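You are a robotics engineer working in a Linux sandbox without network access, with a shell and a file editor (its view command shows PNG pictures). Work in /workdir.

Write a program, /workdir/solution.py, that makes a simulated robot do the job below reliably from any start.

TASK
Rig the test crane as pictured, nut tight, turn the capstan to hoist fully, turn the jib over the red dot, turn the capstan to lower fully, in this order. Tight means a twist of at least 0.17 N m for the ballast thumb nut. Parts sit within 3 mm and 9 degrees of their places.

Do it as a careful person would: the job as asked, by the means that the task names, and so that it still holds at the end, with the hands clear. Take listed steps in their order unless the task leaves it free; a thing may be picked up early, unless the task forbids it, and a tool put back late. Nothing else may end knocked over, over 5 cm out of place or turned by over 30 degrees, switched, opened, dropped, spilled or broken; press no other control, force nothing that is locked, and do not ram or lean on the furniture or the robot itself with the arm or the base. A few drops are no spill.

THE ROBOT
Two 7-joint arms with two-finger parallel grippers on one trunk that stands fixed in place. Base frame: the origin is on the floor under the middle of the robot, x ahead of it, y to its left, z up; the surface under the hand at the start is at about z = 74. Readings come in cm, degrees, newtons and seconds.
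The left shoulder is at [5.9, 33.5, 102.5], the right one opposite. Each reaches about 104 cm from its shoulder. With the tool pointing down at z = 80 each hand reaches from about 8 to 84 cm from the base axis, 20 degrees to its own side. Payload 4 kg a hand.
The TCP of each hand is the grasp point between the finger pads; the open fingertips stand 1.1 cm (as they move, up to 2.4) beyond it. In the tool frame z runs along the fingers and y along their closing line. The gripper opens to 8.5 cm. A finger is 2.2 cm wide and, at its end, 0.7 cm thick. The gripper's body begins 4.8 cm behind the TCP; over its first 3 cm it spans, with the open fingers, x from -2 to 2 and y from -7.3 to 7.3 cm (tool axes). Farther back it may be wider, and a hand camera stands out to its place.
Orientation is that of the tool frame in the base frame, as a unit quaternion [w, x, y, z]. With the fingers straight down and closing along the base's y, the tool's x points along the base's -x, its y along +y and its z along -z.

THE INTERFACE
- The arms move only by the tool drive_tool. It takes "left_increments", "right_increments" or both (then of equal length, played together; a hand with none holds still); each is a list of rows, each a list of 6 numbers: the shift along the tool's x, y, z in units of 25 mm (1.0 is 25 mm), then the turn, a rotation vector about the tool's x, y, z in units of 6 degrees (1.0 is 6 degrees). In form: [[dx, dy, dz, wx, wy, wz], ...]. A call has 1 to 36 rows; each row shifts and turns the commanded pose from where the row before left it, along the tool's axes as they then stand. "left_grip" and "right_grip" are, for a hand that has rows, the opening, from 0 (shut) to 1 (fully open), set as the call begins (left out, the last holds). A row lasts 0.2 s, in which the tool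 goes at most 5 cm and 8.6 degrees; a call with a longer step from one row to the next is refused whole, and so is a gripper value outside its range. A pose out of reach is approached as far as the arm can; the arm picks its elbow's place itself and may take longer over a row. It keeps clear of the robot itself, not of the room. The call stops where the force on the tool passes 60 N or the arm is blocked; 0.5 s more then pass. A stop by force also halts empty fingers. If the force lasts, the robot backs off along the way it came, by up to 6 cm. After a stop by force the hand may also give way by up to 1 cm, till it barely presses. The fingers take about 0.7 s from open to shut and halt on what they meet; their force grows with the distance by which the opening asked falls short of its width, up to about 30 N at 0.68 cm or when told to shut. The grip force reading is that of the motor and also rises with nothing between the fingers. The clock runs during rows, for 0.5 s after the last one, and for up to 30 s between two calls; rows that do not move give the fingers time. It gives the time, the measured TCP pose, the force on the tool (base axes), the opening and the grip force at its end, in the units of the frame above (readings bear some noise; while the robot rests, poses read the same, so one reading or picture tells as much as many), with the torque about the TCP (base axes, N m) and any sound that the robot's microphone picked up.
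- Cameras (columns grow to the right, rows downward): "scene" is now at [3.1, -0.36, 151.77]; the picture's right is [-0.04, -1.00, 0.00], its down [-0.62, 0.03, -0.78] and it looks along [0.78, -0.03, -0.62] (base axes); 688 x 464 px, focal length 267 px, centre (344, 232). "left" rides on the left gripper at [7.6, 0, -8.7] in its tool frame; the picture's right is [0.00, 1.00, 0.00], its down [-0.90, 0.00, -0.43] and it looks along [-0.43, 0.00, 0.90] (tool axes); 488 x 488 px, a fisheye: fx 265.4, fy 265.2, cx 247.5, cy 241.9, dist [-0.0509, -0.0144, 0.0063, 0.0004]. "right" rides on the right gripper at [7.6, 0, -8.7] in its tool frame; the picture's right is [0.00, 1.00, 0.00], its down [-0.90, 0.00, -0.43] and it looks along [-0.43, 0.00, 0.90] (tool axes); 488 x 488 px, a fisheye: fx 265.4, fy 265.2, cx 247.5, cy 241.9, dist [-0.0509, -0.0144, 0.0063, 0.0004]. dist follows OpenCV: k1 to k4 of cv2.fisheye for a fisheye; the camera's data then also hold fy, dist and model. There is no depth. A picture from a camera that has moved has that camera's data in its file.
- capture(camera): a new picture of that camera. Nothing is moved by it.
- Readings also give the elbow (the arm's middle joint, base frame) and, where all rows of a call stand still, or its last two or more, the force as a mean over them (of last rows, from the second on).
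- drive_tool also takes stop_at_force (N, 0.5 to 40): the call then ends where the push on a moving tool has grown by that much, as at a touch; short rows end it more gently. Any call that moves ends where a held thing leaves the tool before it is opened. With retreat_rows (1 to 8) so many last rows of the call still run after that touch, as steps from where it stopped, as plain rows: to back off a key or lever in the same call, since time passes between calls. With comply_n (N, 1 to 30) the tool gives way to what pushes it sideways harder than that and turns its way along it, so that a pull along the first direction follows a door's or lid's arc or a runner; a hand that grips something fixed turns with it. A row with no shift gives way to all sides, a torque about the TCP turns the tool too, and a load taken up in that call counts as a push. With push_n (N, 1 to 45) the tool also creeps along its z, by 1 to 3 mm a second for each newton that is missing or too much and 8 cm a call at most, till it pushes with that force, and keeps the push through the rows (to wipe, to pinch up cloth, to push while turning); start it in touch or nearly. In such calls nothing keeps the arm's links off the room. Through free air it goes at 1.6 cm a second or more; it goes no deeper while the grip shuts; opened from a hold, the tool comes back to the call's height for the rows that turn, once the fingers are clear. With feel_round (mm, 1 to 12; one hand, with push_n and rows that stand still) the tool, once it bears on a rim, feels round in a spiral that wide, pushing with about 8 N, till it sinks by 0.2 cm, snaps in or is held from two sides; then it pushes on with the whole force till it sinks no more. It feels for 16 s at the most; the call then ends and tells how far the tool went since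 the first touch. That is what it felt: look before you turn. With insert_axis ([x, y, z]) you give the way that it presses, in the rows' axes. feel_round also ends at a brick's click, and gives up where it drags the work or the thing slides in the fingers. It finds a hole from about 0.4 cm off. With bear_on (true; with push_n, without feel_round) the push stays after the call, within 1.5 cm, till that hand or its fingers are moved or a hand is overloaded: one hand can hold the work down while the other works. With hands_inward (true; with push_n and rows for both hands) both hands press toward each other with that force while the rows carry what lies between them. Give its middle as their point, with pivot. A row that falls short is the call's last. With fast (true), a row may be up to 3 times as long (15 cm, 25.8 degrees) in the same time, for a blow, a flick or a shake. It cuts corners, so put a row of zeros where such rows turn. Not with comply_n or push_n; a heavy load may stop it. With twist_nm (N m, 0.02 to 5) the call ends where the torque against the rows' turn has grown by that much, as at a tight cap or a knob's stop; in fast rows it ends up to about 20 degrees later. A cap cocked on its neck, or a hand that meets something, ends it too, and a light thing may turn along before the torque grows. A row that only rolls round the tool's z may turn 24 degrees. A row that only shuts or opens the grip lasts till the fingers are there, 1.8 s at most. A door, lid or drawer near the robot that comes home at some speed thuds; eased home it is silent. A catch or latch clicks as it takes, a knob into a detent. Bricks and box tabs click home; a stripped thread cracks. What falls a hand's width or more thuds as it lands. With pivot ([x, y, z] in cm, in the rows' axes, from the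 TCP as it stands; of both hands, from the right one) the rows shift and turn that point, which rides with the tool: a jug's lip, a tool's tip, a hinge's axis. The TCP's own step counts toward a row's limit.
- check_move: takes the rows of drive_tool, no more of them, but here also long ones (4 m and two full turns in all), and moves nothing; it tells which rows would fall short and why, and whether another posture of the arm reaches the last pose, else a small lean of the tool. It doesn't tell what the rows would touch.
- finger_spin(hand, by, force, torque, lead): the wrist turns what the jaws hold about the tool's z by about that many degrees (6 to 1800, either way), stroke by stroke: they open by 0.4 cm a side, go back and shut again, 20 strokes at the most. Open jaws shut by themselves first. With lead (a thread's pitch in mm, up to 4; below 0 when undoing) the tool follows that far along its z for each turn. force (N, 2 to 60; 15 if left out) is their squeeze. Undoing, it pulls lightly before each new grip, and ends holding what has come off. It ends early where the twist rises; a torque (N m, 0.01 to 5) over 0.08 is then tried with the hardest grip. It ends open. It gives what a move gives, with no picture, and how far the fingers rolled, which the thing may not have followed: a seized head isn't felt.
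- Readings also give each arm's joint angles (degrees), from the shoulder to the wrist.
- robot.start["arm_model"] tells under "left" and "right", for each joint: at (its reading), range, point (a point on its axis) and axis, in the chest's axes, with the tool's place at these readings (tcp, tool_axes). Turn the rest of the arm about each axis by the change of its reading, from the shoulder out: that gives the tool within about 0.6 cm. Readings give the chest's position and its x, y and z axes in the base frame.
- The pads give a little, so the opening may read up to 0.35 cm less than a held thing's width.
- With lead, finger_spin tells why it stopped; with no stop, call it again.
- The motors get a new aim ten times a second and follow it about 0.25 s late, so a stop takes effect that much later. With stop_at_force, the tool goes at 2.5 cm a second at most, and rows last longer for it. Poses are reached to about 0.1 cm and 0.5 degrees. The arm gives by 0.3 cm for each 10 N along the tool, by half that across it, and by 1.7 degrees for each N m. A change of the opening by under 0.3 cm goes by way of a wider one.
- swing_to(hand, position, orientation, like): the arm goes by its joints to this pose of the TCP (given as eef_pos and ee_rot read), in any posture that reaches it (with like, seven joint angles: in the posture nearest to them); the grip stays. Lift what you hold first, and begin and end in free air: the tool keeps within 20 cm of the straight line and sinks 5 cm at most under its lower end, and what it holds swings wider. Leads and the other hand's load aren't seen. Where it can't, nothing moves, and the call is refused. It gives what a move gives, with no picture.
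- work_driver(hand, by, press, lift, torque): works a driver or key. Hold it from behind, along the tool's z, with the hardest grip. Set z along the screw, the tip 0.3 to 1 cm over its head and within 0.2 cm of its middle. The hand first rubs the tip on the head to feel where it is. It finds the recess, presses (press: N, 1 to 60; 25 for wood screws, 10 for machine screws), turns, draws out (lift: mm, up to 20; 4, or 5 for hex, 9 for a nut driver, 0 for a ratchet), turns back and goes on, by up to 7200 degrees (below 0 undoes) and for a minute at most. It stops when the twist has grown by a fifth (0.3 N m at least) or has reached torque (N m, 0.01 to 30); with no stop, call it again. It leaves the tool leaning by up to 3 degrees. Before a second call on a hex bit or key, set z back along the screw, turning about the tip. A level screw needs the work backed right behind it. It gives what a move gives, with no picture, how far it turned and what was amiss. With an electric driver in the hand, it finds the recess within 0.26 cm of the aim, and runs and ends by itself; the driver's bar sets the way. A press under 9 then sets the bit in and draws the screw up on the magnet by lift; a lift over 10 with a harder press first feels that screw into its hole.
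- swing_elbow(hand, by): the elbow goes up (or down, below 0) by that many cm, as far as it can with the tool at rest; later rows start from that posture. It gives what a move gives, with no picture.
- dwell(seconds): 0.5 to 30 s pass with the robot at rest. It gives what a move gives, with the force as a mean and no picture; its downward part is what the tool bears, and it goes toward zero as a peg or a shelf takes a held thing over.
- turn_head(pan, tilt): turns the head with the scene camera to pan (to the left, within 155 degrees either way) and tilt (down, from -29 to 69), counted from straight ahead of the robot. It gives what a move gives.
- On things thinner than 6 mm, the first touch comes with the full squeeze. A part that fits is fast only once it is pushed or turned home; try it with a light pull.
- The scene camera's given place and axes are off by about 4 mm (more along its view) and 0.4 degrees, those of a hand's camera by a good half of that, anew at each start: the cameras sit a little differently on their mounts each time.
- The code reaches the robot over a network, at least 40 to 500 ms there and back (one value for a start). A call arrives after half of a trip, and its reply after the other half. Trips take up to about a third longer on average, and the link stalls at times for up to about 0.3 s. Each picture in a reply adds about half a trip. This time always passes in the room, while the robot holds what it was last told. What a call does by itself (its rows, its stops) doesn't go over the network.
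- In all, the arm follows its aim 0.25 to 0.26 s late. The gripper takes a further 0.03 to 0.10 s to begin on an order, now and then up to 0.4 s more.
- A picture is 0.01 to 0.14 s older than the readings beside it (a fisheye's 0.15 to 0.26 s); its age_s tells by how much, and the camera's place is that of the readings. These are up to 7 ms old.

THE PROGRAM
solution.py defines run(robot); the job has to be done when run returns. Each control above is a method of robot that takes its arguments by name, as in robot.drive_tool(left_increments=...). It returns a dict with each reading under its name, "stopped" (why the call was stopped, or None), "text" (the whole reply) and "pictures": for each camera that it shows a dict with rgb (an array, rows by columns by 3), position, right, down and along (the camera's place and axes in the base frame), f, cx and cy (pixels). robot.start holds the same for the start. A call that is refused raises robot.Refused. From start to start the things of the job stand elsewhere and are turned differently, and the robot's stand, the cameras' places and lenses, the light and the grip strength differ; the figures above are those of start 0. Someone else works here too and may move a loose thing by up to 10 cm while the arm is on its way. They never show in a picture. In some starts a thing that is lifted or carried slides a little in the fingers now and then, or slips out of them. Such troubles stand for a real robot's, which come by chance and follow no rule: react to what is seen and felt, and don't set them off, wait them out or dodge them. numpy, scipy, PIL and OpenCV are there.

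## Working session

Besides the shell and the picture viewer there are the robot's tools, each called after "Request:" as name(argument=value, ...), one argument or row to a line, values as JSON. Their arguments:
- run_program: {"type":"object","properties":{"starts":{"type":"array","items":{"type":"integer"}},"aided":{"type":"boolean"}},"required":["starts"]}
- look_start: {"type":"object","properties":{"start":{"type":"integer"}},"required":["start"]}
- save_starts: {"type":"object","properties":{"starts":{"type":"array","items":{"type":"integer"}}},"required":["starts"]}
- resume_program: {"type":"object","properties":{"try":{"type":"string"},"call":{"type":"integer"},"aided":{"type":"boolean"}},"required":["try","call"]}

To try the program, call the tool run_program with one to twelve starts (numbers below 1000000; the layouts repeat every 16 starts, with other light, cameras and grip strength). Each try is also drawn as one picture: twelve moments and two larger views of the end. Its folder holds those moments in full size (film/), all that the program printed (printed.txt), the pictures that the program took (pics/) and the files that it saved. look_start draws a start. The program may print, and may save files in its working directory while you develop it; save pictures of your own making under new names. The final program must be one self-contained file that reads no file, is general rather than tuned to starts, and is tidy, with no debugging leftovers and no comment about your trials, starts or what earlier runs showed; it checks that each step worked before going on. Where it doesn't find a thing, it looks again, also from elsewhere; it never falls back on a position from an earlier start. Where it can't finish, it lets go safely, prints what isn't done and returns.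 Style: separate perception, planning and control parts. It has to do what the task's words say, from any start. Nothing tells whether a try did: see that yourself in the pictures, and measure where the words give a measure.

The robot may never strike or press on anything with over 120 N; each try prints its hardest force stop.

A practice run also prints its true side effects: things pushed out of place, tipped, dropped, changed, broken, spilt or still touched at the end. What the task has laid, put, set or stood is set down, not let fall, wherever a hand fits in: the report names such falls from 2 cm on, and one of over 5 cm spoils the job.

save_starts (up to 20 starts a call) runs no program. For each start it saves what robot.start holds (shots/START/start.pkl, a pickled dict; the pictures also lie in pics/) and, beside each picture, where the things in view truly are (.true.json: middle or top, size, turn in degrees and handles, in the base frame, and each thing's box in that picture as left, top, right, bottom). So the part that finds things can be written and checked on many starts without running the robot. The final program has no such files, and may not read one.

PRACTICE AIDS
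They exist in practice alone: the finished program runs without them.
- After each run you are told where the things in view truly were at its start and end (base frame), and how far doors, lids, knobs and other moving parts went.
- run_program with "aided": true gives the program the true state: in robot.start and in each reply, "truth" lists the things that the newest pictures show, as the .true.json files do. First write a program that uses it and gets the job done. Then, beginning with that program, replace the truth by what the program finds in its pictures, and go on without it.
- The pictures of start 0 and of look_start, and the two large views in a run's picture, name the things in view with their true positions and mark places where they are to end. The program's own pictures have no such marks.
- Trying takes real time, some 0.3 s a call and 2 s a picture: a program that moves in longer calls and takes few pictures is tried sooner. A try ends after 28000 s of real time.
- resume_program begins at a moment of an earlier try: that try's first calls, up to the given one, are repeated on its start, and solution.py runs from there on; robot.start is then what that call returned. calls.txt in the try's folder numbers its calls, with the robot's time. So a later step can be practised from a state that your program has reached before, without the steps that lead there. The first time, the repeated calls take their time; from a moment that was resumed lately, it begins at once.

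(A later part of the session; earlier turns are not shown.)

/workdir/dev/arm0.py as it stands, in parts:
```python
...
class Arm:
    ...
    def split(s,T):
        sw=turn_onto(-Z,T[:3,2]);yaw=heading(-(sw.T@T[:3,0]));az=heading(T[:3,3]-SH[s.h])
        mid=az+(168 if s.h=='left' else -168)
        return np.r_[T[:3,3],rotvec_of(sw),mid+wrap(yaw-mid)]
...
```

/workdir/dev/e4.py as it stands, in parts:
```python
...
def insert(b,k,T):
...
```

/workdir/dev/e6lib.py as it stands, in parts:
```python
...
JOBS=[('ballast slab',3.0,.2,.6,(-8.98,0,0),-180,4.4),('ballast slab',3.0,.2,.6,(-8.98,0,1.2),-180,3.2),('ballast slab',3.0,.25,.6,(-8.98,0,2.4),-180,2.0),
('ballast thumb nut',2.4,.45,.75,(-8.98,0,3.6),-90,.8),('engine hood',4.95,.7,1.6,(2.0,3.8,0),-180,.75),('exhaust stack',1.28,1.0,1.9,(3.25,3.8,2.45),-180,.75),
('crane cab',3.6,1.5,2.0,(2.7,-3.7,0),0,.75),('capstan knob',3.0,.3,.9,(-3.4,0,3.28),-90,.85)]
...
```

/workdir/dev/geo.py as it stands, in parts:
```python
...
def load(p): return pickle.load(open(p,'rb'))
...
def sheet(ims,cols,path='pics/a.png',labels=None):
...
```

View /workdir/runs/011_start4/film.png

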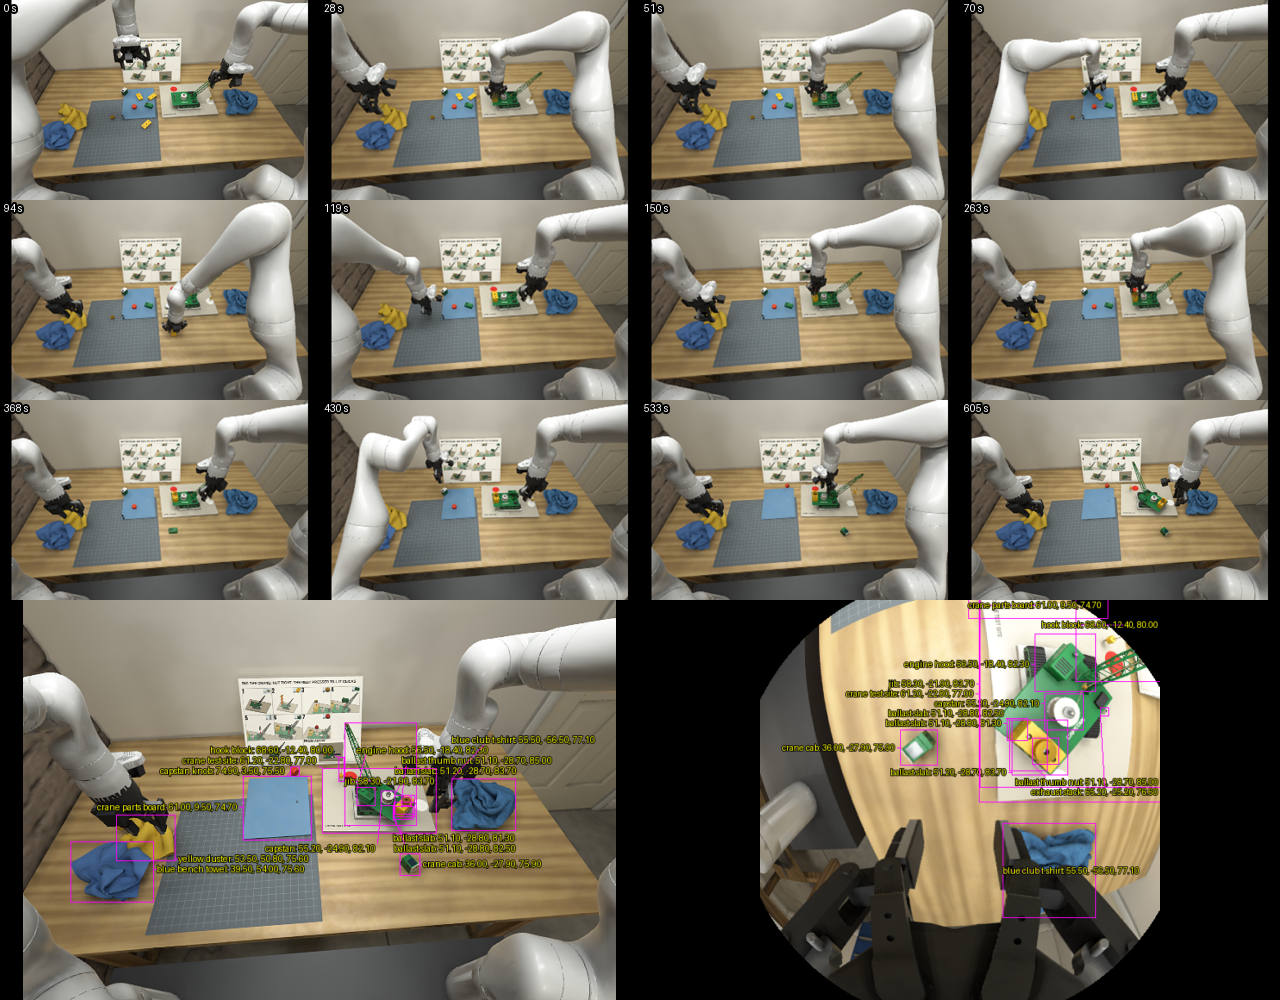

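```bash
cd /workdir; cat > dev/show.py <<'EOF'
import sys; sys.path.insert(0,'/workdir/dev')
import geo,cv2
d=sys.argv[1];names=sys.argv[2].split(',');crop=[int(x) for x in sys.argv[3].split(',')] if len(sys.argv)>3 else (124,170,240)
ims=[cv2.resize(geo.load(f'runs/{d}/{n}.pkl')['rgb'][crop[1]:crop[1]+crop[2],crop[0]:crop[0]+crop[2]],(480,480),interpolation=cv2.INTER_CUBIC) for n in names]
geo.sheet(ims,min(4,len(ims)),labels=names)
EOF
python dev/show.py 011_start4 R4_done,R5_hover2,t5,t5_28,R5_done,t6,R6_done,t7;  sed -n '/=====NUT/,/=====CAPSTAN/p' runs/011_start52/printed.txt | grep -v " settle " | grep -v "^[0-9.]* l " | grep -v "vs target" | sed "s/'name': //; s/'centre': //; s/ballast thumb //; s/err \[[^]]*\]//" | cut -c1-330 | awk '/=====/||/truth/||/push|spin|roll|down/' | awk '{ if ($1=="truth") printf "%s", $0; else printf "\n%s",$0}' | sed 's/   truth//g' | grep -v "push \(10\|20\)" | cut -c1-300
```

```text
=====NUT {'nut', [57.5, -13.5, 85.6], 'yaw': -74.0, 'tilt': 0}
168.4 r push 3 {} [57.5, -13.59, 87.64]  F [-0.9, 0.1, 3.7] M [-0.02, 0.01, -0.03] w 2.36 j7 51.9  {'nut', [57.5, -13.5, 85.6], 'yaw': -74.0, 'tilt': 0}
176.7 r spin [57.41, -13.45, 87.49]  F [-0.3, 0.3, -0.1] M [-0.01, -0.02, 0.01] w 3.58 j7 -48.5 fingers rolled: 120.0|strokes: 2 {'nut', [57.5, -13.5, 85.6], 'yaw': 166.0, 'tilt': 0}
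208.3 r spin [57.42, -13.54, 87.42]  F [-0.3, -0.3, -0.6] M [0.03, 0.0, 0.01] w 3.58 j7 -47.7 fingers rolled: 360.0|strokes: 4 {'nut', [57.4, -13.5, 85.5], 'yaw': 166.0, 'tilt': 0}
240.2 r spin [57.46, -13.47, 87.34]  F [-0.6, -0.7, 0.4] M [0.01, 0.0, 0.0] w 3.58 j7 -47.5 fingers rolled: 360.0|strokes: 4 {'nut', [57.5, -13.5, 85.4], 'yaw': 165.0, 'tilt': 0}
272.4 r spin [57.46, -13.49, 87.22]  F [-0.8, 0.3, 0.0] M [-0.03, -0.01, 0.02] w 3.58 j7 -47.5 fingers rolled: 360.0|strokes: 4 {'nut', [57.5, -13.5, 85.3], 'yaw': 164.0, 'tilt': 0}
305.1 r spin [57.46, -13.49, 87.12]  F [-0.1, 0.4, -0.3] M [-0.02, 0.01, -0.02] w 3.58 j7 -46.9 fingers rolled: 360.0|strokes: 4 {'nut', [57.5, -13.5, 85.2], 'yaw': 164.0, 'tilt': 0}
337.3 r spin [57.48, -13.54, 87.06]  F [-0.5, -0.3, 1.1] M [-0.04, 0.0, 0.02] w 3.58 j7 -46.4 fingers rolled: 360.0|strokes: 4 {'nut', [57.5, -13.5, 85.1], 'yaw': 164.0, 'tilt': 0}
366.0 r spin [57.47, -13.54, 87.02]  F [-0.7, 1.3, 1.4] M [0.03, -0.01, 0.01] w 3.58 j7 -74.7 fingers rolled: 256.0|strokes: 4|stopped: the twist at the wrist rose to the torque asked for {'nut', [57.4, -13.5, 85.0], 'yaw': -109.0, 'tilt': 0} {'nut', [57.4, -13.5, 85.0], 'yaw': -109.0, 'tilt': 0}
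===== engine hood {'engine hood', [56.9, 2.8, 76.2], 'yaw': -114.0, 'tilt': 0} {'engine hood', [38.5, -10.4, 75.6], 'yaw': -90.0, 'tilt': 0} {'engine hood', [61.2, -24.5, 83.4], 'yaw': -89.0, 'tilt': 0} {'engine hood', [61.3, -24.5, 83.4], 'yaw': -90.0, 'tilt': 0}
415.0 r down [61.37, -24.48, 83.68]  F [0.8, 0.5, 0.2] M [-0.03, -0.07, -0.02] w 5.0 j7 -8.5 heard: snap|stopped in row 6 (right hand): TOUCH {'engine hood', [61.3, -24.5, 82.3], 'yaw': -90.0, 'tilt': 0}
416.8 r push 5 {} [61.37, -24.48, 83.68]  F [-1.4, 0.0, 4.8] M [-0.02, 0.0, 0.01] w 5.0 j7 -8.4  {'engine hood', [61.3, -24.5, 82.3], 'yaw': -90.0, 'tilt': 0}
420.4 r push 15 {} [61.38, -24.47, 83.68]  F [-4.0, -1.0, 15.3] M [-0.05, 0.13, 0.1] w 5.0 j7 -8.3  {'engine hood', [61.3, -24.5, 82.3], 'yaw': -90.0, 'tilt': 0}
424.1 r push 28 {} [61.38, -24.45, 83.68]  F [-9.6, -1.4, 27.7] M [-0.07, 0.27, 0.21] w 5.0 j7 -8.1  {'engine hood', [61.3, -24.5, 82.3], 'yaw': -90.0, 'tilt': 0} {'engine hood', [61.3, -24.5, 82.3], 'yaw': -90.0, 'tilt': 0}
===== exhaust stack {'exhaust stack', [49.1, 18.5, 76.5], 'yaw': -149.0, 'tilt': 0} {'exhaust stack', [61.3, -25.7, 86.0], 'yaw': -148.0, 'tilt': 0} {'exhaust stack', [61.3, -25.8, 86.0], 'yaw': -148.0, 'tilt': 0}
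450.7 r down [61.26, -25.79, 87.34]  F [-0.2, -0.5, 0.4] M [0.0, 0.02, -0.04] w 1.27 j7 -8.1 stopped in row 3 (right hand): TOUCH {'exhaust stack', [61.3, -25.8, 85.8], 'yaw': -148.0, 'tilt': 0}
452.5 r push 5 {} [61.29, -25.78, 87.33]  F [0.3, -0.2, 4.8] M [0.01, 0.08, -0.01] w 1.27 j7 -8.1  {'exhaust stack', [61.3, -25.8, 85.8], 'yaw': -148.0, 'tilt': 0}
456.2 r push 15 {} [61.45, -25.68, 87.26]  F [-0.6, -0.2, 14.8] M [0.02, 0.08, 0.01] w 1.27 j7 -8.7  {'exhaust stack', [61.5, -25.7, 85.8], 'yaw': -148.0, 'tilt': 2}
459.9 r push 28 {} [61.91, -25.84, 86.44]  F [4.1, -1.3, 20.3] M [-0.06, 0.1, 0.05] w 1.27 j7 -8.6  {'exhaust stack', [62.5, -25.9, 85.0], 'yaw': -134.0, 'tilt': 44} {'exhaust stack', [65.1, -26.3, 76.0], 'yaw': -92.0, 'tilt': 90}
===== crane cab {'crane cab', [69.5, 19.2, 76.6], 'yaw': 144.0, 'tilt': 0} {'crane cab', [38.6, -10.4, 76.0], 'yaw': -90.0, 'tilt': 0} {'crane cab', [53.8, -25.2, 83.8], 'yaw': -90.0, 'tilt': 1} {'crane cab', [53.9, -25.2, 83.8], 'yaw': -90.0, 'tilt': 0}
514.5 r down [53.83, -25.14, 85.28]  F [-0.9, -0.5, -0.2] M [0.02, 0.01, -0.02] w 3.83 j7 142.0 stopped in row 3 (right hand): TOUCH {'crane cab', [53.9, -25.1, 83.4], 'yaw': -90.0, 'tilt': 0}
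516.4 r push 5 {} [53.86, -25.15, 85.27]  F [-0.4, -0.6, 3.4] M [0.06, 0.06, -0.03] w 3.83 j7 142.1  {'crane cab', [53.9, -25.2, 83.4], 'yaw': -90.0, 'tilt': 0}
520.0 r push 15 {} [53.94, -25.15, 85.25]  F [-1.6, -1.5, 13.8] M [-0.01, 0.2, -0.02] w 3.83 j7 141.9  {'crane cab', [54.0, -25.2, 83.4], 'yaw': -90.0, 'tilt': 0}
523.6 r push 28 {} [54.25, -25.19, 85.09]  F [-0.6, -2.0, 25.4] M [-0.05, 0.22, -0.04] w 3.83 j7 141.7  {'crane cab', [54.2, -25.2, 83.3], 'yaw': -90.0, 'tilt': 4} {'crane cab', [54.2, -25.4, 83.1], 'yaw': -94.0, 'tilt': 13}
===== capstan knob {'capstan knob', [56.9, 12.2, 75.5], 'yaw': -86.0, 'tilt': 0} {'capstan knob', [57.5, -19.2, 86.0], 'yaw': -86.0, 'tilt': 0} {'capstan knob', [57.5, -19.1, 85.9], 'yaw': -86.0, 'tilt': 0}
553.5 r down [57.51, -19.05, 87.33]  F [0.7, -0.2, -0.2] M [-0.01, 0.01, 0.01] w 2.99 j7 59.9 stopped in row 3 (right hand): TOUCH {'capstan knob', [57.5, -19.1, 85.7], 'yaw': -86.0, 'tilt': 0}
555.3 r push 5 {} [57.53, -19.04, 87.33]  F [-1.4, -0.8, 5.4] M [-0.02, 0.06, -0.01] w 2.99 j7 59.8  {'capstan knob', [57.6, -19.1, 85.7], 'yaw': -86.0, 'tilt': 0}
558.9 r push 15 {} [57.62, -19.01, 87.33]  F [-2.4, -1.7, 14.0] M [-0.05, 0.13, -0.01] w 2.99 j7 59.7  {'capstan knob', [57.6, -19.1, 85.7], 'yaw': -86.0, 'tilt': 1}
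562.6 r push 28 {} [57.72, -18.87, 87.03]  F [-3.3, -0.4, 24.3] M [-0.06, 0.19, 0.0] w 2.99 j7 59.5  {'capstan knob', [57.8, -18.9, 85.6], 'yaw': -84.0, 'tilt': 7}
=====CAPSTAN
```

View /workdir/pics/a.png

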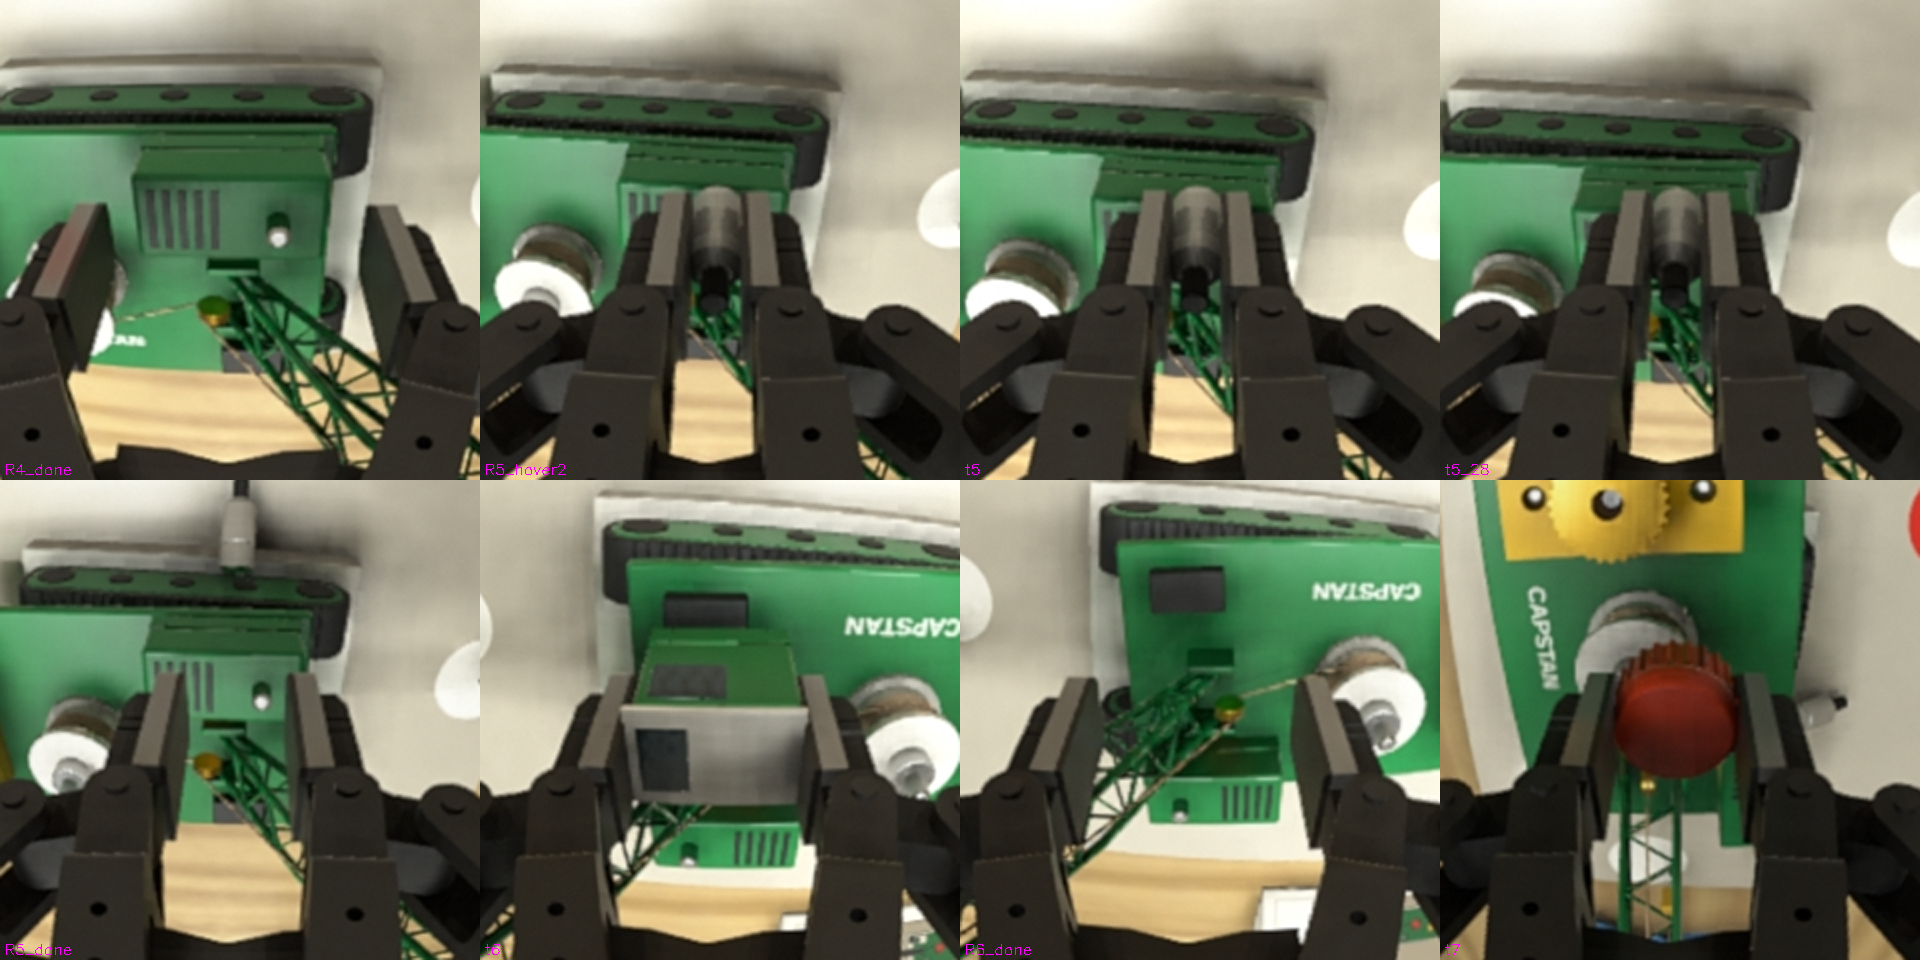

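```bash
cd /workdir; python - <<'EOF'
import pickle,glob,os
for d in ('011_start4','011_start52'):
    fs=sorted(glob.glob(f'runs/{d}/*.pkl'),key=os.path.getmtime);last=None
    print(d)
    for f in fs:
        p=pickle.load(open(f,'rb'));T=p['truth'];T=T['things'] if isinstance(T,dict) else T
        g=lambda n:[t for t in T if t['name']==n]
        j,s,c=g('jib'),g('crane test site'),g('capstan')
        if j:
            cur=(j[0]['now'],j[0]['pivot'][:2],s[0]['yaw'] if s else None,c[0]['now'] if c else None)
            if cur!=last: print('  ',os.path.basename(f)[:-4],cur,end=';')
            last=cur
    print()
EOF
sed -n '/=====CAPSTAN/,$p' runs/011_start4/printed.txt | grep -v " settle " | grep -v truth | sed "s/err \[[^]]*\]//" | cut -c1-260; ls runs/011_start4/*.pkl | wc -l
```

```text
011_start4
   R0_over (0.0, [57.5, -22.5], -90.0, -0.0);   n0 (0.1, [57.5, -22.5], -90.0, -0.0);   n1 (0.0, [57.5, -22.5], -90.0, -0.0);   s1 (0.1, [57.5, -22.5], -90.0, -0.0);   s2 (-0.0, [57.5, -22.5], -90.0, -0.0);   s4 (0.1, [57.5, -22.5], -90.0, -0.0);   s6 (0.8, [57.5, -22.5], -90.0, -0.0);   t4 (-0.0, [57.5, -22.5], -90.0, -0.0);   t4_20 (0.3, [57.5, -22.5], -90.0, -0.0);   t4_28 (0.5, [57.5, -22.5], -90.0, -0.0);   R4_done (0.4, [57.5, -22.5], -90.0, -0.0);   R5_over (0.3, [56.4, -23.0], None, -0.0);   R5_hover (0.3, [56.4, -23.0], -94.0, -0.0);   t5_10 (0.5, [56.4, -23.0], -94.0, -0.0);   t5_15 (1.2, [56.4, -23.0], -94.0, -0.0);   t5_20 (1.8, [56.4, -23.0], -94.0, -0.0);   t5_28 (2.8, [56.4, -23.0], -94.0, -0.0);   R5_done (2.7, [56.4, -23.0], -94.0, -0.0);   t6 (3.0, [56.4, -23.0], -94.0, -0.0);   t6_10 (3.1, [56.4, -23.0], -94.0, -0.0);   t6_15 (3.5, [56.4, -23.0], -94.0, -0.0);   t6_20 (3.7, [56.4, -23.0], -94.0, -0.0);   t6_28 (5.2, [56.4, -23.0], -94.0, -0.0);   R6_done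 (5.6, [56.4, -23.0], -94.0, -0.0);   t7_10 (5.4, [56.4, -23.0], -94.0, -0.0);   t7_20 (4.4, [56.4, -23.0], -94.0, 0.0);   t7_28 (2.0, [56.4, -23.0], -94.0, -0.0);   cap0 (1.4, [56.4, -23.0], -94.0, 0.4);   cap1 (-0.0, [56.4, -23.0], -94.0, 59.2);   cap2 (-0.0, [56.6, -22.7], -94.0, 119.3);   cap3 (-0.0, [57.0, -22.6], -94.0, 180.3);   cap4 (-0.0, [57.2, -22.6], -95.0, 240.0);   cap5 (1.3, [57.2, -22.6], -95.0, 300.0);   cap6 (0.0, [57.2, -22.6], -95.0, 300.0);   slew10 (11.1, [57.2, -22.6], -95.0, 299.9);   slew40 (41.6, [57.2, -22.6], -95.0, 299.9);   slew70 (74.0, [57.2, -22.6], -95.0, 299.9);   slew100 (104.7, [57.5, -22.6], -95.0, 299.8);   slew130 (134.0, [57.7, -22.6], -95.0, 299.8);   low1 (132.4, [57.7, -22.6], -95.0, 238.5);   low2 (130.3, [57.7, -22.6], -95.0, 176.3);   low3 (130.6, [57.7, -22.6], -95.0, 117.2);   low4 (131.1, [57.7, -22.6], -95.0, 58.3);   low5 (133.1, [57.7, -22.6], -95.0, 0.8);   low6 (138.0, [57.7, -22.6], -95.0, -0.0);
011_start52
   R0_over (0.0, [57.5, -22.5], -90.0, -0.0);   R2_done (0.5, [57.5, -22.5], -90.0, -0.0);   n0 (0.0, [57.5, -22.5], -90.0, -0.0);   s1 (0.5, [57.5, -22.5], -90.0, -0.0);   s2 (0.0, [57.5, -22.5], -90.0, -0.0);   s6 (0.7, [57.5, -22.5], -90.0, -0.0);   t4 (0.1, [57.5, -22.5], -90.0, -0.0);   t4_15 (0.3, [57.5, -22.5], -90.0, -0.0);   t4_28 (0.5, [57.5, -22.5], -90.0, -0.0);   R5_over (0.2, [57.2, -22.6], -91.0, -0.0);   t5 (0.3, [57.2, -22.6], -91.0, -0.0);   t5_10 (0.5, [57.2, -22.6], -91.0, -0.0);   t5_15 (1.2, [57.2, -22.6], -91.0, -0.0);   t5_28 (0.1, [57.2, -22.6], -91.0, -0.0);   R5_done (0.0, [57.2, -22.6], -91.0, -0.0);   t6_20 (0.2, [57.2, -22.6], -91.0, -0.0);   R6_done (0.1, [57.2, -22.6], -91.0, -0.0);   t7_10 (-0.0, [57.2, -22.6], -91.0, -0.0);   cap0 (24.4, [57.2, -22.6], -91.0, 3.3);   cap1 (27.1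, [57.2, -22.6], -91.0, 0.2);   cap_rel (62.7, [57.2, -22.6], -91.0, 2.8);   slew10 (62.7, [57.2, -22.6], -91.0, 2.7);   slew40 (66.8, [57.2, -22.6], -91.0, 2.7);   slew70 (98.7, [57.2, -22.6], -91.0, 2.7);   slew100 (128.8, [57.2, -22.6], -91.0, 2.6);   slew130 (160.3, [57.2, -22.6], -91.0, 2.6);   slew_rel (160.9, [57.2, -22.6], -91.0, 2.6);   low1 (147.4, [57.2, -22.6], -91.0, 0.0);   low2 (148.7, [57.2, -22.6], -91.0, 0.0);   low3 (149.3, [57.2, -22.6], -91.0, -0.0);   low4 (155.0, [57.2, -22.6], -91.0, 0.0);   low5 (159.1, [57.2, -22.6], -91.0, 0.0);   end (170.0, [57.2, -22.6], -91.0, 0.2);
=====CAPSTAN
507.8 r grip [57.82, -18.88, 87.13]  F [0.7, 0.6, -0.1] M [0.0, 0.0, -0.02] w 4.0 j7 60.4 
511.0 r go [57.52, -19.21, 85.37]  F [0.4, -0.7, 0.1] M [0.0, 0.01, -0.04] w 4.0 j7 145.5 
511.8 r settled [57.52, -19.14, 85.3]  F [-0.2, 0.5, -0.4] M [0.02, -0.03, 0.0] w 4.0 j7 145.1 
512.9 r grip [57.58, -19.39, 85.62]  F [1.8, -3.7, 5.4] M [0.09, -0.01, 0.04] w 1.37 j7 145.2 
514.6 r turn [57.35, -20.4, 85.65]  F [-5.7, -15.7, 9.4] M [-0.1, 0.11, 0.16] w 1.37 j7 94.5 
516.2 r turn [56.54, -20.3, 85.68]  F [-22.3, -15.1, 13.8] M [-0.19, 0.27, 0.16] w 1.37 j7 43.9 
517.9 r turn [56.07, -19.44, 85.66]  F [-24.6, -6.9, 10.0] M [-0.14, 0.02, -0.05] w 1.37 j7 -6.5 
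519.5 r turn [56.86, -18.44, 85.64]  F [-10.5, 7.7, 8.0] M [0.12, 0.26, 0.0] w 1.37 j7 -56.7 
521.1 r turn [57.69, -18.26, 85.65]  F [4.8, 11.0, 4.3] M [0.25, 0.06, 0.13] w 1.37 j7 -107.0 
523.6 r turn [57.73, -19.14, 85.63]  F [3.3, -0.8, 5.8] M [-0.09, -0.03, 0.1] w 1.37 j7 -158.2 
525.6 r grip [57.73, -19.14, 85.63]  F [-0.6, 0.1, 0.5] M [-0.02, 0.01, 0.01] w 4.21 j7 -158.2 
535.8 r go [57.51, -19.12, 91.13]  F [0.3, 0.2, 0.4] M [0.03, 0.01, -0.04] w 4.21 j7 150.0 
541.1 r go [57.48, -19.06, 91.19]  F [0.9, -0.3, 0.3] M [-0.03, 0.0, 0.0] w 4.21 j7 -15.4 
=====SLEW
542.2 r go [57.49, -13.53, 92.85]  F [0.6, -0.4, -0.3] M [0.02, -0.01, -0.01] w 4.6 j7 -20.8 
542.2 r settled [57.49, -13.53, 92.85]  F [0.6, -0.4, -0.3] M [0.02, -0.01, -0.01] w 4.6 j7 -20.8 
543.5 r go [57.46, -13.5, 85.09]  F [-0.2, -0.2, 0.1] M [0.0, 0.01, 0.0] w 4.6 j7 -20.7 
549.1 r grip [57.16, -13.57, 85.17]  F [-7.6, -2.2, 1.7] M [0.01, -0.04, -0.68] w 3.11 j7 -21.3 
550.1 r slew10 [55.91, -13.69, 85.14]  F [-10.2, -2.3, 7.5] M [0.03, 0.1, -0.97] w 3.18 j7 -13.0 
551.1 r slew20 [54.42, -13.98, 85.11]  F [-11.5, -1.0, 10.8] M [0.13, 0.28, -1.01] w 3.26 j7 -4.8 
552.0 r slew30 [53.01, -14.61, 85.09]  F [-10.9, 0.5, 12.6] M [0.13, 0.21, -0.88] w 3.26 j7 3.7 
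553.0 r slew40 [51.6, -15.51, 85.04]  F [-11.8, 2.9, 14.3] M [0.14, 0.26, -0.76] w 3.19 j7 12.1 
554.1 r slew50 [50.41, -16.65, 85.04]  F [-16.1, 4.5, 16.8] M [0.26, 0.38, -0.68] w 3.19 j7 20.8 
555.0 r slew60 [49.5, -17.89, 84.98]  F [-20.1, 3.7, 18.7] M [0.14, 0.4, -0.7] w 3.15 j7 29.9 
556.0 r slew70 [48.74, -19.51, 84.89]  F [-25.7, 3.6, 19.5] M [0.18, 0.64, -0.45] w 3.11 j7 39.7 
557.0 r slew80 [48.69, -21.12, 84.79]  F [-22.6, 1.8, 14.8] M [0.09, 0.86, -0.21] w 3.11 j7 49.0 
558.0 r slew90 [48.56, -22.68, 84.76]  F [-22.3, 1.5, 14.0] M [0.01, 0.79, 0.07] w 3.11 j7 58.5 
559.2 r slew100 [48.71, -24.3, 84.78]  F [-19.8, -2.0, 6.8] M [0.0, 0.62, 0.09] w 3.07 j7 68.5 
560.2 r slew110 [49.1, -25.73, 84.79]  F [-18.7, -3.1, 4.4] M [-0.1, 0.56, 0.32] w 3.07 j7 78.0 
561.2 r slew120 [49.9, -27.07, 84.76]  F [-12.6, -6.3, -1.2] M [-0.12, 0.56, 0.15] w 3.07 j7 88.3 
562.1 r slew130 [50.75, -28.33, 84.79]  F [-10.0, -6.6, -4.6] M [-0.1, 0.53, 0.09] w 3.07 j7 97.9 
563.6 r grip [50.75, -28.33, 84.79]  F [1.3, -0.2, -0.6] M [-0.02, 0.01, 0.0] w 4.61 j7 97.9 
564.5 r go [51.27, -27.92, 93.26]  F [-0.2, -1.0, -1.9] M [0.06, -0.02, 0.04] w 4.61 j7 102.6 
572.0 r go [54.91, -24.77, 93.72]  F [-0.9, -0.8, 0.1] M [0.04, 0.01, -0.03] w 4.46 j7 -136.3 
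574.3 r settled [54.9, -24.68, 93.71]  F [0.5, -0.5, 0.6] M [0.02, -0.02, -0.02] w 4.46 j7 -135.4 
575.7 r go [54.89, -24.74, 86.81]  F [-0.8, 0.6, 1.3] M [-0.03, 0.04, -0.04] w 4.46 j7 -134.7 
577.0 r grip [54.93, -24.77, 86.82]  F [1.3, -1.2, 2.8] M [0.02, -0.02, 0.0] w 0.58 j7 -134.7 
578.6 r turn [55.02, -24.74, 86.82]  F [0.8, -1.1, 2.1] M [-0.03, 0.01, 0.01] w 0.58 j7 -84.1 
580.2 r turn [55.03, -24.57, 86.84]  F [3.2, 1.4, 0.2] M [-0.01, -0.06, 0.0] w 0.58 j7 -33.2 
581.9 r turn [55.02, -24.48, 86.82]  F [2.6, 2.2, 1.7] M [-0.02, -0.08, 0.02] w 0.58 j7 16.2 
583.5 r turn [54.91, -24.47, 86.83]  F [0.5, 2.2, 2.9] M [0.05, -0.07, 0.0] w 0.58 j7 66.7 
585.1 r turn [54.91, -24.66, 86.83]  F [0.3, 1.6, 2.4] M [0.0, 0.02, 0.01] w 0.58 j7 117.3 
587.2 r turn [54.98, -25.06, 86.81]  F [1.6, -3.9, 0.4] M [-0.08, -0.02, -0.06] w 0.58 j7 169.5 
588.4 r grip [54.9, -24.75, 86.74]  F [0.2, -0.4, 0.4] M [-0.01, 0.0, 0.0] w 4.42 j7 169.3 
598.8 r go [54.96, -24.68, 94.83]  F [0.7, 0.7, -1.1] M [0.02, -0.01, 0.0] w 4.42 j7 -139.8 
604.9 r go [42.06, -30.03, 97.89]  F [0.0, -0.2, 0.0] M [0.0, -0.03, -0.01] w 4.42 j7 67.7 
                                                                                                                                                                                                                                                                    
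93
```

```bash
cd /workdir; head -8 runs/011_start20/printed.txt | cut -c1-400; echo; head -6 runs/011_start52/printed.txt | cut -c1-300; python - <<'EOF'
import pickle
for s in range(16):
    st=pickle.load(open(f'shots/{s}/start.pkl','rb'))
    print(s,st['left_eef_pos'],st['left_ee_rot'],st['left_joint angles'],st['right_eef_pos'],st['right_ee_rot'],st['right_joint angles'])
print(st['arm_model']['left'])
from PIL import Image
im=Image.open('runs/011_start20/film.png');im.crop((0,0,1280,600)).save('pics/a.png')
EOF
```

```text
3.2 l go [40.13, 35.98, 103.95] err [0.13, -0.02, -0.05, -0.0, -0.16, 0.16] F [-0.3, 0.1, -0.2] M [0.0, -0.02, -0.04] w 8.52 j7 94.0 
8.3 r go [41.99, -20.0, 103.93] err [-0.01, 0.0, -0.07, -0.17, 0.19, -0.34] F [0.0, 0.0, -0.1] M [-0.02, 0.03, 0.04] w 8.53 j7 -1.0 
11.0 r go [43.44, -3.19, 94.48] err [-0.46, -7.89, 4.48, 0.34, 0.11, 9.87] F [0.9, 0.1, 0.7] M [0.03, 0.01, -0.01] w 5.15 j7 -73.7 right hand out of reach, approached as far as the arm can: row 5 (row 5: joint 1 at its end (1 is at the shoulder); short by 1.1 cm and 1.0 degrees)
   truth {'name': 'ballast slab', 'centre': [43.9, 4.7, 74.6], 'yaw': 43.0, 'tilt': 0}
12.8 r go [43.55, -3.08, 94.36] err [-0.35, -7.78, 13.77, 0.22, -0.1, 55.95] F [-0.6, 0.5, 0.4] M [-0.01, -0.02, -0.01] w 5.24 j7 -74.4 right hand out of reach, approached as far as the arm can: row 1 (row 1: joint 1 at its end (1 is at the shoulder); short by 1.7 cm and 6.0 degrees)
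14.0 r settle [43.58, -3.06, 94.43] err [-0.18, -4.65, 0.07, 0.31, -0.33, 32.42] F [-0.5, 0.6, 0.0] M [0.02, 0.01, 0.02] w 5.24 j7 -75.5 right hand out of reach, approached as far as the arm can: row 1 (row 1: joint 1 at its end (1 is at the shoulder); short by 0.9 cm and 6.0 degrees)
15.2 r settle [43.7, -2.99, 94.45] err [-0.07, -4.59, 0.02, 0.09, -0.22, 31.85] F [0.8, 0.3, -0.1] M [0.0, 0.03, 0.01] w 5.24 j7 -76.3 right hand out of reach, approached as far as the arm can: row 1 (row 1: joint 1 at its end (1 is at the shoulder); short by 0.9 cm and 6.0 degrees)
16.4 r settle [43.7, -2.88, 94.45] err [-0.12, -4.5, 0.0, 0.68, -0.46, 30.77] F [-0.9, -0.3, 0.7] M [-0.02, 0.02, -0.01] w 5.24 j7 -79.4 right hand out of reach, approached as far as the arm can: row 1 (row 1: joint 1 at its end (1 is at the shoulder); short by 0.8 cm and 5.0 degrees)

3.0 l go [39.9, 36.2, 103.93] err [-0.1, 0.2, -0.07, -0.0, -0.16, 0.16] F [-0.3, -0.6, -0.4] M [-0.01, 0.01, 0.03] w 8.52 j7 94.6 
17.6 r go [41.96, -20.15, 103.88] err [-0.04, -0.15, -0.12, -0.28, 0.16, 0.27] F [-0.3, 0.2, 0.5] M [-0.02, 0.02, -0.01] w 8.5 j7 5.2 
19.9 r go [44.07, 4.94, 89.95] err [0.17, 0.24, -0.05, 0.0, -0.11, -0.34] F [0.4, 0.4, -1.1] M [0.0, 0.02, -0.02] w 5.24 j7 -54.3 
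   truth {'name': 'ballast slab', 'centre': [43.9, 4.7, 74.6], 'yaw': 43.0, 'tilt': 0}
22.4 r go [43.78, 4.72, 80.73] err [-0.12, 0.02, 0.14, 0.09, 0.21, 0.33] F [0.7, 0.3, -0.1] M [0.04, -0.02, 0.01] w 5.24 j7 -93.6 
23.3 r settle [43.88, 4.76, 80.76] err [0.03, 0.05, 0.03, 0.13, -0.28, -0.16] F [0.0, -0.1, 0.0] M [0.0, -0.03, 0.01] w 5.24 j7 -94.1 
0 [48.3, 24.9, 101.65] [0.0, 0.0, 1.0, 0.0] [-7.4, 20.4, -25.3, 89.2, 9.0, 72.4, 160.7] [51.22, -18.11, 102.04] [0.0, 0.0, 1.0, 0.0] [-9.3, 31.0, -46.0, 79.3, 22.2, 78.9, 143.1]
1 [48.7, 24.11, 104.99] [0.0, 0.0, 1.0, 0.0] [-7.1, 20.1, -26.8, 83.5, 9.1, 78.5, 159.8] [43.53, -14.8, 107.61] [0.0, 0.0, 1.0, 0.0] [-2.0, 18.6, -39.0, 82.9, 11.7, 82.6, 142.9]
2 [38.81, 67.08, 101.24] [0.0, 0.0, 1.0, 0.0] [-46.2, 24.0, 0.1, 82.2, 0.0, 73.9, -133.7] [43.29, -15.46, 106.19] [0.0, 0.0, 1.0, 0.0] [-5.0, 18.9, -41.8, 85.9, 12.7, 80.0, 142.5]
3 [44.17, 12.77, 107.52] [0.0, 0.0, 1.0, 0.0] [6.5, 19.4, -30.7, 80.4, 9.8, 82.9, 143.0] [48.31, -24.88, 107.76] [0.001, 0.0, 1.0, 0.0] [-29.9, 30.0, -68.4, 79.7, 27.7, 88.4, 143.7]
4 [53.85, 7.23, 109.52] [0.0, 0.0, 1.0, 0.0] [19.4, 34.7, -20.0, 51.2, 11.3, 95.7, 145.1] [48.37, -33.71, 99.7] [0.0, 0.0, 1.0, 0.0] [-43.0, 33.4, -67.7, 92.2, 31.7, 76.0, 150.7]
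5 [44.82, 10.29, 108.77] [0.0, 0.0, 1.0, 0.0] [14.1, 20.8, -24.5, 75.1, 8.5, 85.9, 142.2] [49.54, -38.44, 101.15] [0.001, -0.001, 1.0, 0.0] [39.6, 36.4, 80.3, 90.8, -36.1, 83.6, -136.9]
6 [43.7, 14.35, 106.99] [0.0, -0.001, 1.0, -0.001] [3.9, 17.9, -31.0, 83.4, 9.2, 81.2, 144.9] [53.12, -38.61, 101.3] [0.001, -0.001, 1.0, 0.0] [27.0, 30.9, 56.1, 83.2, -25.7, 79.4, -149.9]
7 [50.91, 31.25, 104.62] [0.001, -0.001, 1.0, 0.0] [-33.7, 30.8, -60.2, 80.9, 26.5, 83.3, 154.1] [52.56, -13.71, 99.9] [0.0, -0.001, 1.0, -0.001] [2.3, 32.9, -35.1, 76.4, 18.8, 76.5, 142.7]
8 [49.04, 23.43, 106.51] [0.0, -0.001, 1.0, 0.0] [-27.1, 32.4, -68.8, 79.7, 30.0, 87.8, 140.4] [43.8, -13.99, 104.37] [0.001, 0.0, 1.0, 0.001] [-0.1, 20.3, -37.7, 86.7, 12.5, 77.2, 141.4]
9 [50.84, 19.14, 104.16] [0.0, 0.0, 1.0, 0.0] [-12.3, 30.2, -49.6, 77.7, 22.7, 82.3, 143.6] [47.99, -25.51, 101.01] [0.001, 0.0, 1.0, 0.0] [-30.5, 31.2, -64.5, 90.1, 28.7, 76.9, 142.7]
10 [51.6, 17.08, 100.87] [0.001, -0.001, 1.0, -0.001] [-6.4, 31.6, -43.2, 79.5, 21.6, 77.2, 142.8] [43.3, -15.52, 109.78] [0.0, 0.0, 1.0, 0.0] [-5.9, 18.3, -43.7, 80.2, 12.5, 86.4, 142.9]
11 [45.26, 8.19, 104.25] [0.0, 0.0, 1.0, 0.0] [19.6, 23.2, -19.3, 79.2, 7.6, 78.8, 141.1] [53.13, -33.32, 100.13] [0.001, 0.0, 1.0, 0.0] [-36.8, 39.3, -66.6, 82.5, 36.1, 81.4, 149.9]
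12 [42.59, 17.32, 107.06] [0.0, 0.0, 1.0, 0.0] [-1.1, 14.8, -31.7, 87.2, 7.8, 80.3, 149.0] [42.89, -16.61, 105.82] [0.0, 0.0, 1.0, 0.0] [-9.1, 18.4, -45.0, 87.9, 13.1, 79.1, 143.0]
13 [48.48, 24.56, 104.1] [0.001, 0.0, 1.0, -0.002] [-13.5, 21.3, -35.4, 85.3, 12.3, 77.2, 157.3] [44.51, -11.63, 103.48] [0.0, 0.0, 1.0, 0.0] [4.7, 22.7, -35.7, 84.7, 13.4, 76.8, 138.7]
14 [50.88, 19.11, 101.33] [0.0, 0.0, 1.0, 0.0] [-6.8, 28.4, -38.4, 81.7, 17.7, 76.0, 147.5] [41.9, -18.99, 106.88] [0.001, 0.0, 1.0, 0.001] [-16.1, 15.9, -48.8, 89.4, 12.1, 80.1, 146.3]
15 [42.93, 16.5, 109.01] [0.0, 0.0, 1.0, 0.0] [-4.9, 16.5, -39.4, 82.8, 10.4, 84.4, 145.7] [43.53, -14.84, 109.82] [0.0, 0.0, 1.0, 0.0] [2.6, 17.0, -32.2, 79.5, 9.0, 86.1, 145.7]
{'at': [-4.95, 16.48, -39.4, 82.85, 10.43, 84.37, 145.66], 'range': [[-175.0, 175.0], [-126.0, 126.0], [-175.0, 175.0], [2.0, 145.0], [-175.0, 175.0], [-117.0, 117.0], [-175.0, 175.0]], 'point': [[6.0, 33.0, -12.84], [5.95, 33.54, 0.0], [11.85, 34.69, 20.17], [17.45, 34.68, 40.46], [34.24, 22.46, 38.53], [42.93, 16.5, 37.49], [42.92, 16.49, 20.75]], 'axis': [[0.0, 0.0, -1.0], [-0.0862, 0.9963, 0.0], [0.2827, 0.0245, 0.9589], [0.5398, 0.8223, -0.1801], [0.822, -0.561, -0.0981], [0.5637, 0.8259, 0.0], [0.0, 0.0, -1.0]], 'slides': [False, False, False, False, False, False, False], 'tcp': [42.92, 16.49, 6.54], 'tool_axes': [[-1.0, -0.0004, 0.0], [-0.0004, 1.0, 0.0], [0.0, 0.0, -1.0]]}
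```

View /workdir/pics/a.png

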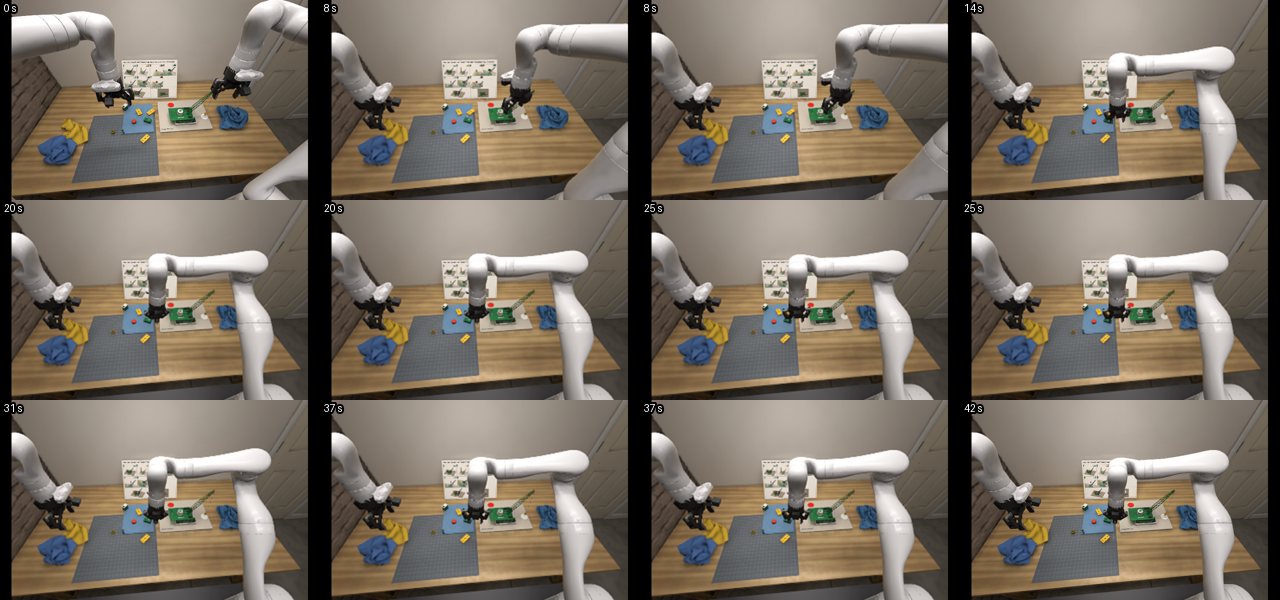

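Request:
save_starts(
  starts=[16,17,18,19,20,21,22,23,24,25,26,27,28,29,30,31,36,52,37,38],
)

```text
shots/16: start.pkl, pics/000_scene.true.json, pics/000_right.true.json, pics/000_left.true.json
shots/17: start.pkl, pics/000_scene.true.json, pics/000_right.true.json, pics/000_left.true.json
shots/18: start.pkl, pics/000_scene.true.json, pics/000_right.true.json, pics/000_left.true.json
shots/19: start.pkl, pics/000_scene.true.json, pics/000_right.true.json, pics/000_left.true.json
shots/20: start.pkl, pics/000_scene.true.json, pics/000_right.true.json, pics/000_left.true.json
shots/21: start.pkl, pics/000_scene.true.json, pics/000_right.true.json, pics/000_left.true.json
shots/22: start.pkl, pics/000_scene.true.json, pics/000_right.true.json, pics/000_left.true.json
shots/23: start.pkl, pics/000_scene.true.json, pics/000_right.true.json, pics/000_left.true.json
shots/24: start.pkl, pics/000_scene.true.json, pics/000_right.true.json, pics/000_left.true.json
shots/25: start.pkl, pics/000_scene.true.json, pics/000_right.true.json, pics/000_left.true.json
shots/26: start.pkl, pics/000_scene.true.json, pics/000_right.true.json, pics/000_left.true.json
shots/27: start.pkl, pics/000_scene.true.json, pics/000_right.true.json, pics/000_left.true.json
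shots/28: start.pkl, pics/000_scene.true.json, pics/000_right.true.json, pics/000_left.true.json
shots/29: start.pkl, pics/000_scene.true.json, pics/000_right.true.json, pics/000_left.true.json
shots/30: start.pkl, pics/000_scene.true.json, pics/000_right.true.json, pics/000_left.true.json
shots/31: start.pkl, pics/000_scene.true.json, pics/000_right.true.json, pics/000_left.true.json
shots/36: start.pkl, pics/000_scene.true.json, pics/000_right.true.json, pics/000_left.true.json
shots/52: start.pkl, pics/000_scene.true.json, pics/000_right.true.json, pics/000_left.true.json
shots/37: start.pkl, pics/000_scene.true.json, pics/000_right.true.json, pics/000_left.true.json
shots/38: start.pkl, pics/000_scene.true.json, pics/000_right.true.json, pics/000_left.true.json
```

```bash
cd /workdir; python - <<'EOF'
import pickle,json
for s in list(range(16,32))+[36,52,37,38]:
    st=pickle.load(open(f'shots/{s}/start.pkl','rb'))
    A={(t['name'],tuple(round(x) for x in t['centre'])) for t in json.load(open(f'shots/{s}/pics/000_scene.true.json'))['things']}
    B={(t['name'],tuple(round(x) for x in t['centre'])) for c in('scene','left','right') for t in json.load(open(f'shots/{s%16}/pics/000_{c}.true.json'))['things']}
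    r=lambda v:[round(x) for x in v]
    print(s,r(st['left_eef_pos']),r(st['left_joint angles']),r(st['right_eef_pos']),r(st['right_joint angles']),st['chest position'],len(A-B))
EOF
```

```text
16 [51, 17, 101] [-6, 31, -42, 80, 21, 77, 144] [43, -15, 107] [-4, 19, -41, 84, 12, 82, 143] [0.01, 0.02, 102.48] 1
17 [50, 22, 103] [-10, 25, -38, 83, 16, 77, 151] [44, -13, 104] [1, 22, -39, 86, 14, 78, 139] [-0.01, -0.0, 102.47] 0
18 [54, 29, 100] [-33, 45, -74, 82, 43, 85, 140] [52, -17, 100] [-7, 33, -45, 81, 23, 76, 141] [-0.02, 0.01, 102.46] 2
19 [50, 21, 100] [-16, 30, -50, 86, 23, 74, 144] [47, -28, 106] [-40, 34, -80, 86, 33, 88, 140] [0.01, 0.0, 102.49] 1
20 [44, 14, 107] [5, 18, -30, 83, 9, 82, 145] [43, -33, 110] [119, -33, 82, 90, 33, 94, 144] [0.01, -0.01, 102.48] 0
21 [45, 9, 106] [18, 22, -20, 77, 8, 82, 142] [46, -30, 108] [-45, 32, -83, 85, 32, 90, 143] [-0.0, -0.0, 102.47] 0
22 [45, 10, 108] [15, 21, -24, 77, 8, 84, 142] [45, -30, 106] [-46, 35, -86, 89, 35, 89, 140] [0.0, 0.01, 102.47] 0
23 [47, 26, 110] [-32, 27, -68, 78, 25, 90, 147] [44, -13, 106] [2, 21, -38, 83, 13, 81, 140] [-0.02, 0.01, 102.49] 0
24 [48, 25, 107] [-25, 24, -54, 81, 20, 85, 152] [44, -13, 108] [6, 20, -32, 80, 10, 83, 142] [-0.01, -0.0, 102.48] 0
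25 [51, 19, 101] [-11, 31, -48, 81, 23, 77, 143] [46, -30, 106] [-45, 34, -85, 88, 34, 89, 140] [0.0, 0.01, 102.48] 0
26 [49, 24, 99] [-12, 24, -35, 91, 15, 69, 154] [51, -18, 104] [-11, 31, -50, 77, 23, 83, 143] [0.01, -0.0, 102.5] 3
27 [44, 14, 106] [-4, 21, -44, 83, 15, 81, 139] [52, -36, 102] [30, 27, 53, 85, -21, 78, -156] [0.01, 0.01, 102.49] 0
28 [48, 25, 103] [-5, 19, -22, 87, 7, 75, 162] [43, -17, 106] [-10, 18, -45, 88, 13, 79, 144] [0.01, 0.0, 102.49] 0
29 [41, 21, 110] [1, 8, -20, 89, 3, 84, 159] [44, -14, 108] [-2, 20, -40, 81, 13, 84, 141] [-0.0, 0.01, 102.47] 0
30 [47, 28, 104] [-38, 29, -70, 89, 28, 81, 145] [53, -13, 101] [2, 34, -38, 74, 20, 80, 141] [0.01, -0.02, 102.48] 0
31 [50, 21, 106] [-12, 27, -44, 78, 18, 83, 149] [41, -20, 109] [-28, 18, -64, 87, 16, 85, 143] [0.01, -0.0, 102.47] 1
36 [46, 6, 99] [20, 28, -22, 83, 11, 72, 136] [43, -34, 107] [120, -39, 78, 94, 38, 94, 138] [-0.0, -0.01, 102.49] 0
52 [52, 16, 102] [4, 29, -27, 78, 13, 77, 149] [49, -39, 103] [29, 24, 56, 89, -20, 78, -151] [-0.01, 0.01, 102.49] 1
37 [54, 7, 102] [16, 36, -24, 64, 14, 82, 143] [58, -40, 99] [24, 42, 64, 75, -38, 85, -143] [-0.02, 0.0, 102.49] 1
38 [44, 13, 107] [7, 20, -30, 82, 10, 81, 143] [44, -32, 110] [-51, 30, -86, 85, 30, 92, 146] [-0.0, -0.01, 102.49] 0
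```

```bash
cd /workdir; python - <<'EOF'
import sys; sys.path.insert(0,'dev')
import geo
ims=[];lab=[]
for s,ks in ((7,(0,1,3,2)),(8,(0,1,5,2)),(9,(1,2,3,4))):
    for k in ks: ims.append(geo.load(f'runs/007_start{s}/s{k}.pkl')['rgb'][:400]);lab.append(f'{s}/{k}')
geo.sheet(ims,4,labels=lab)
EOF
```

```text
(no output)
```

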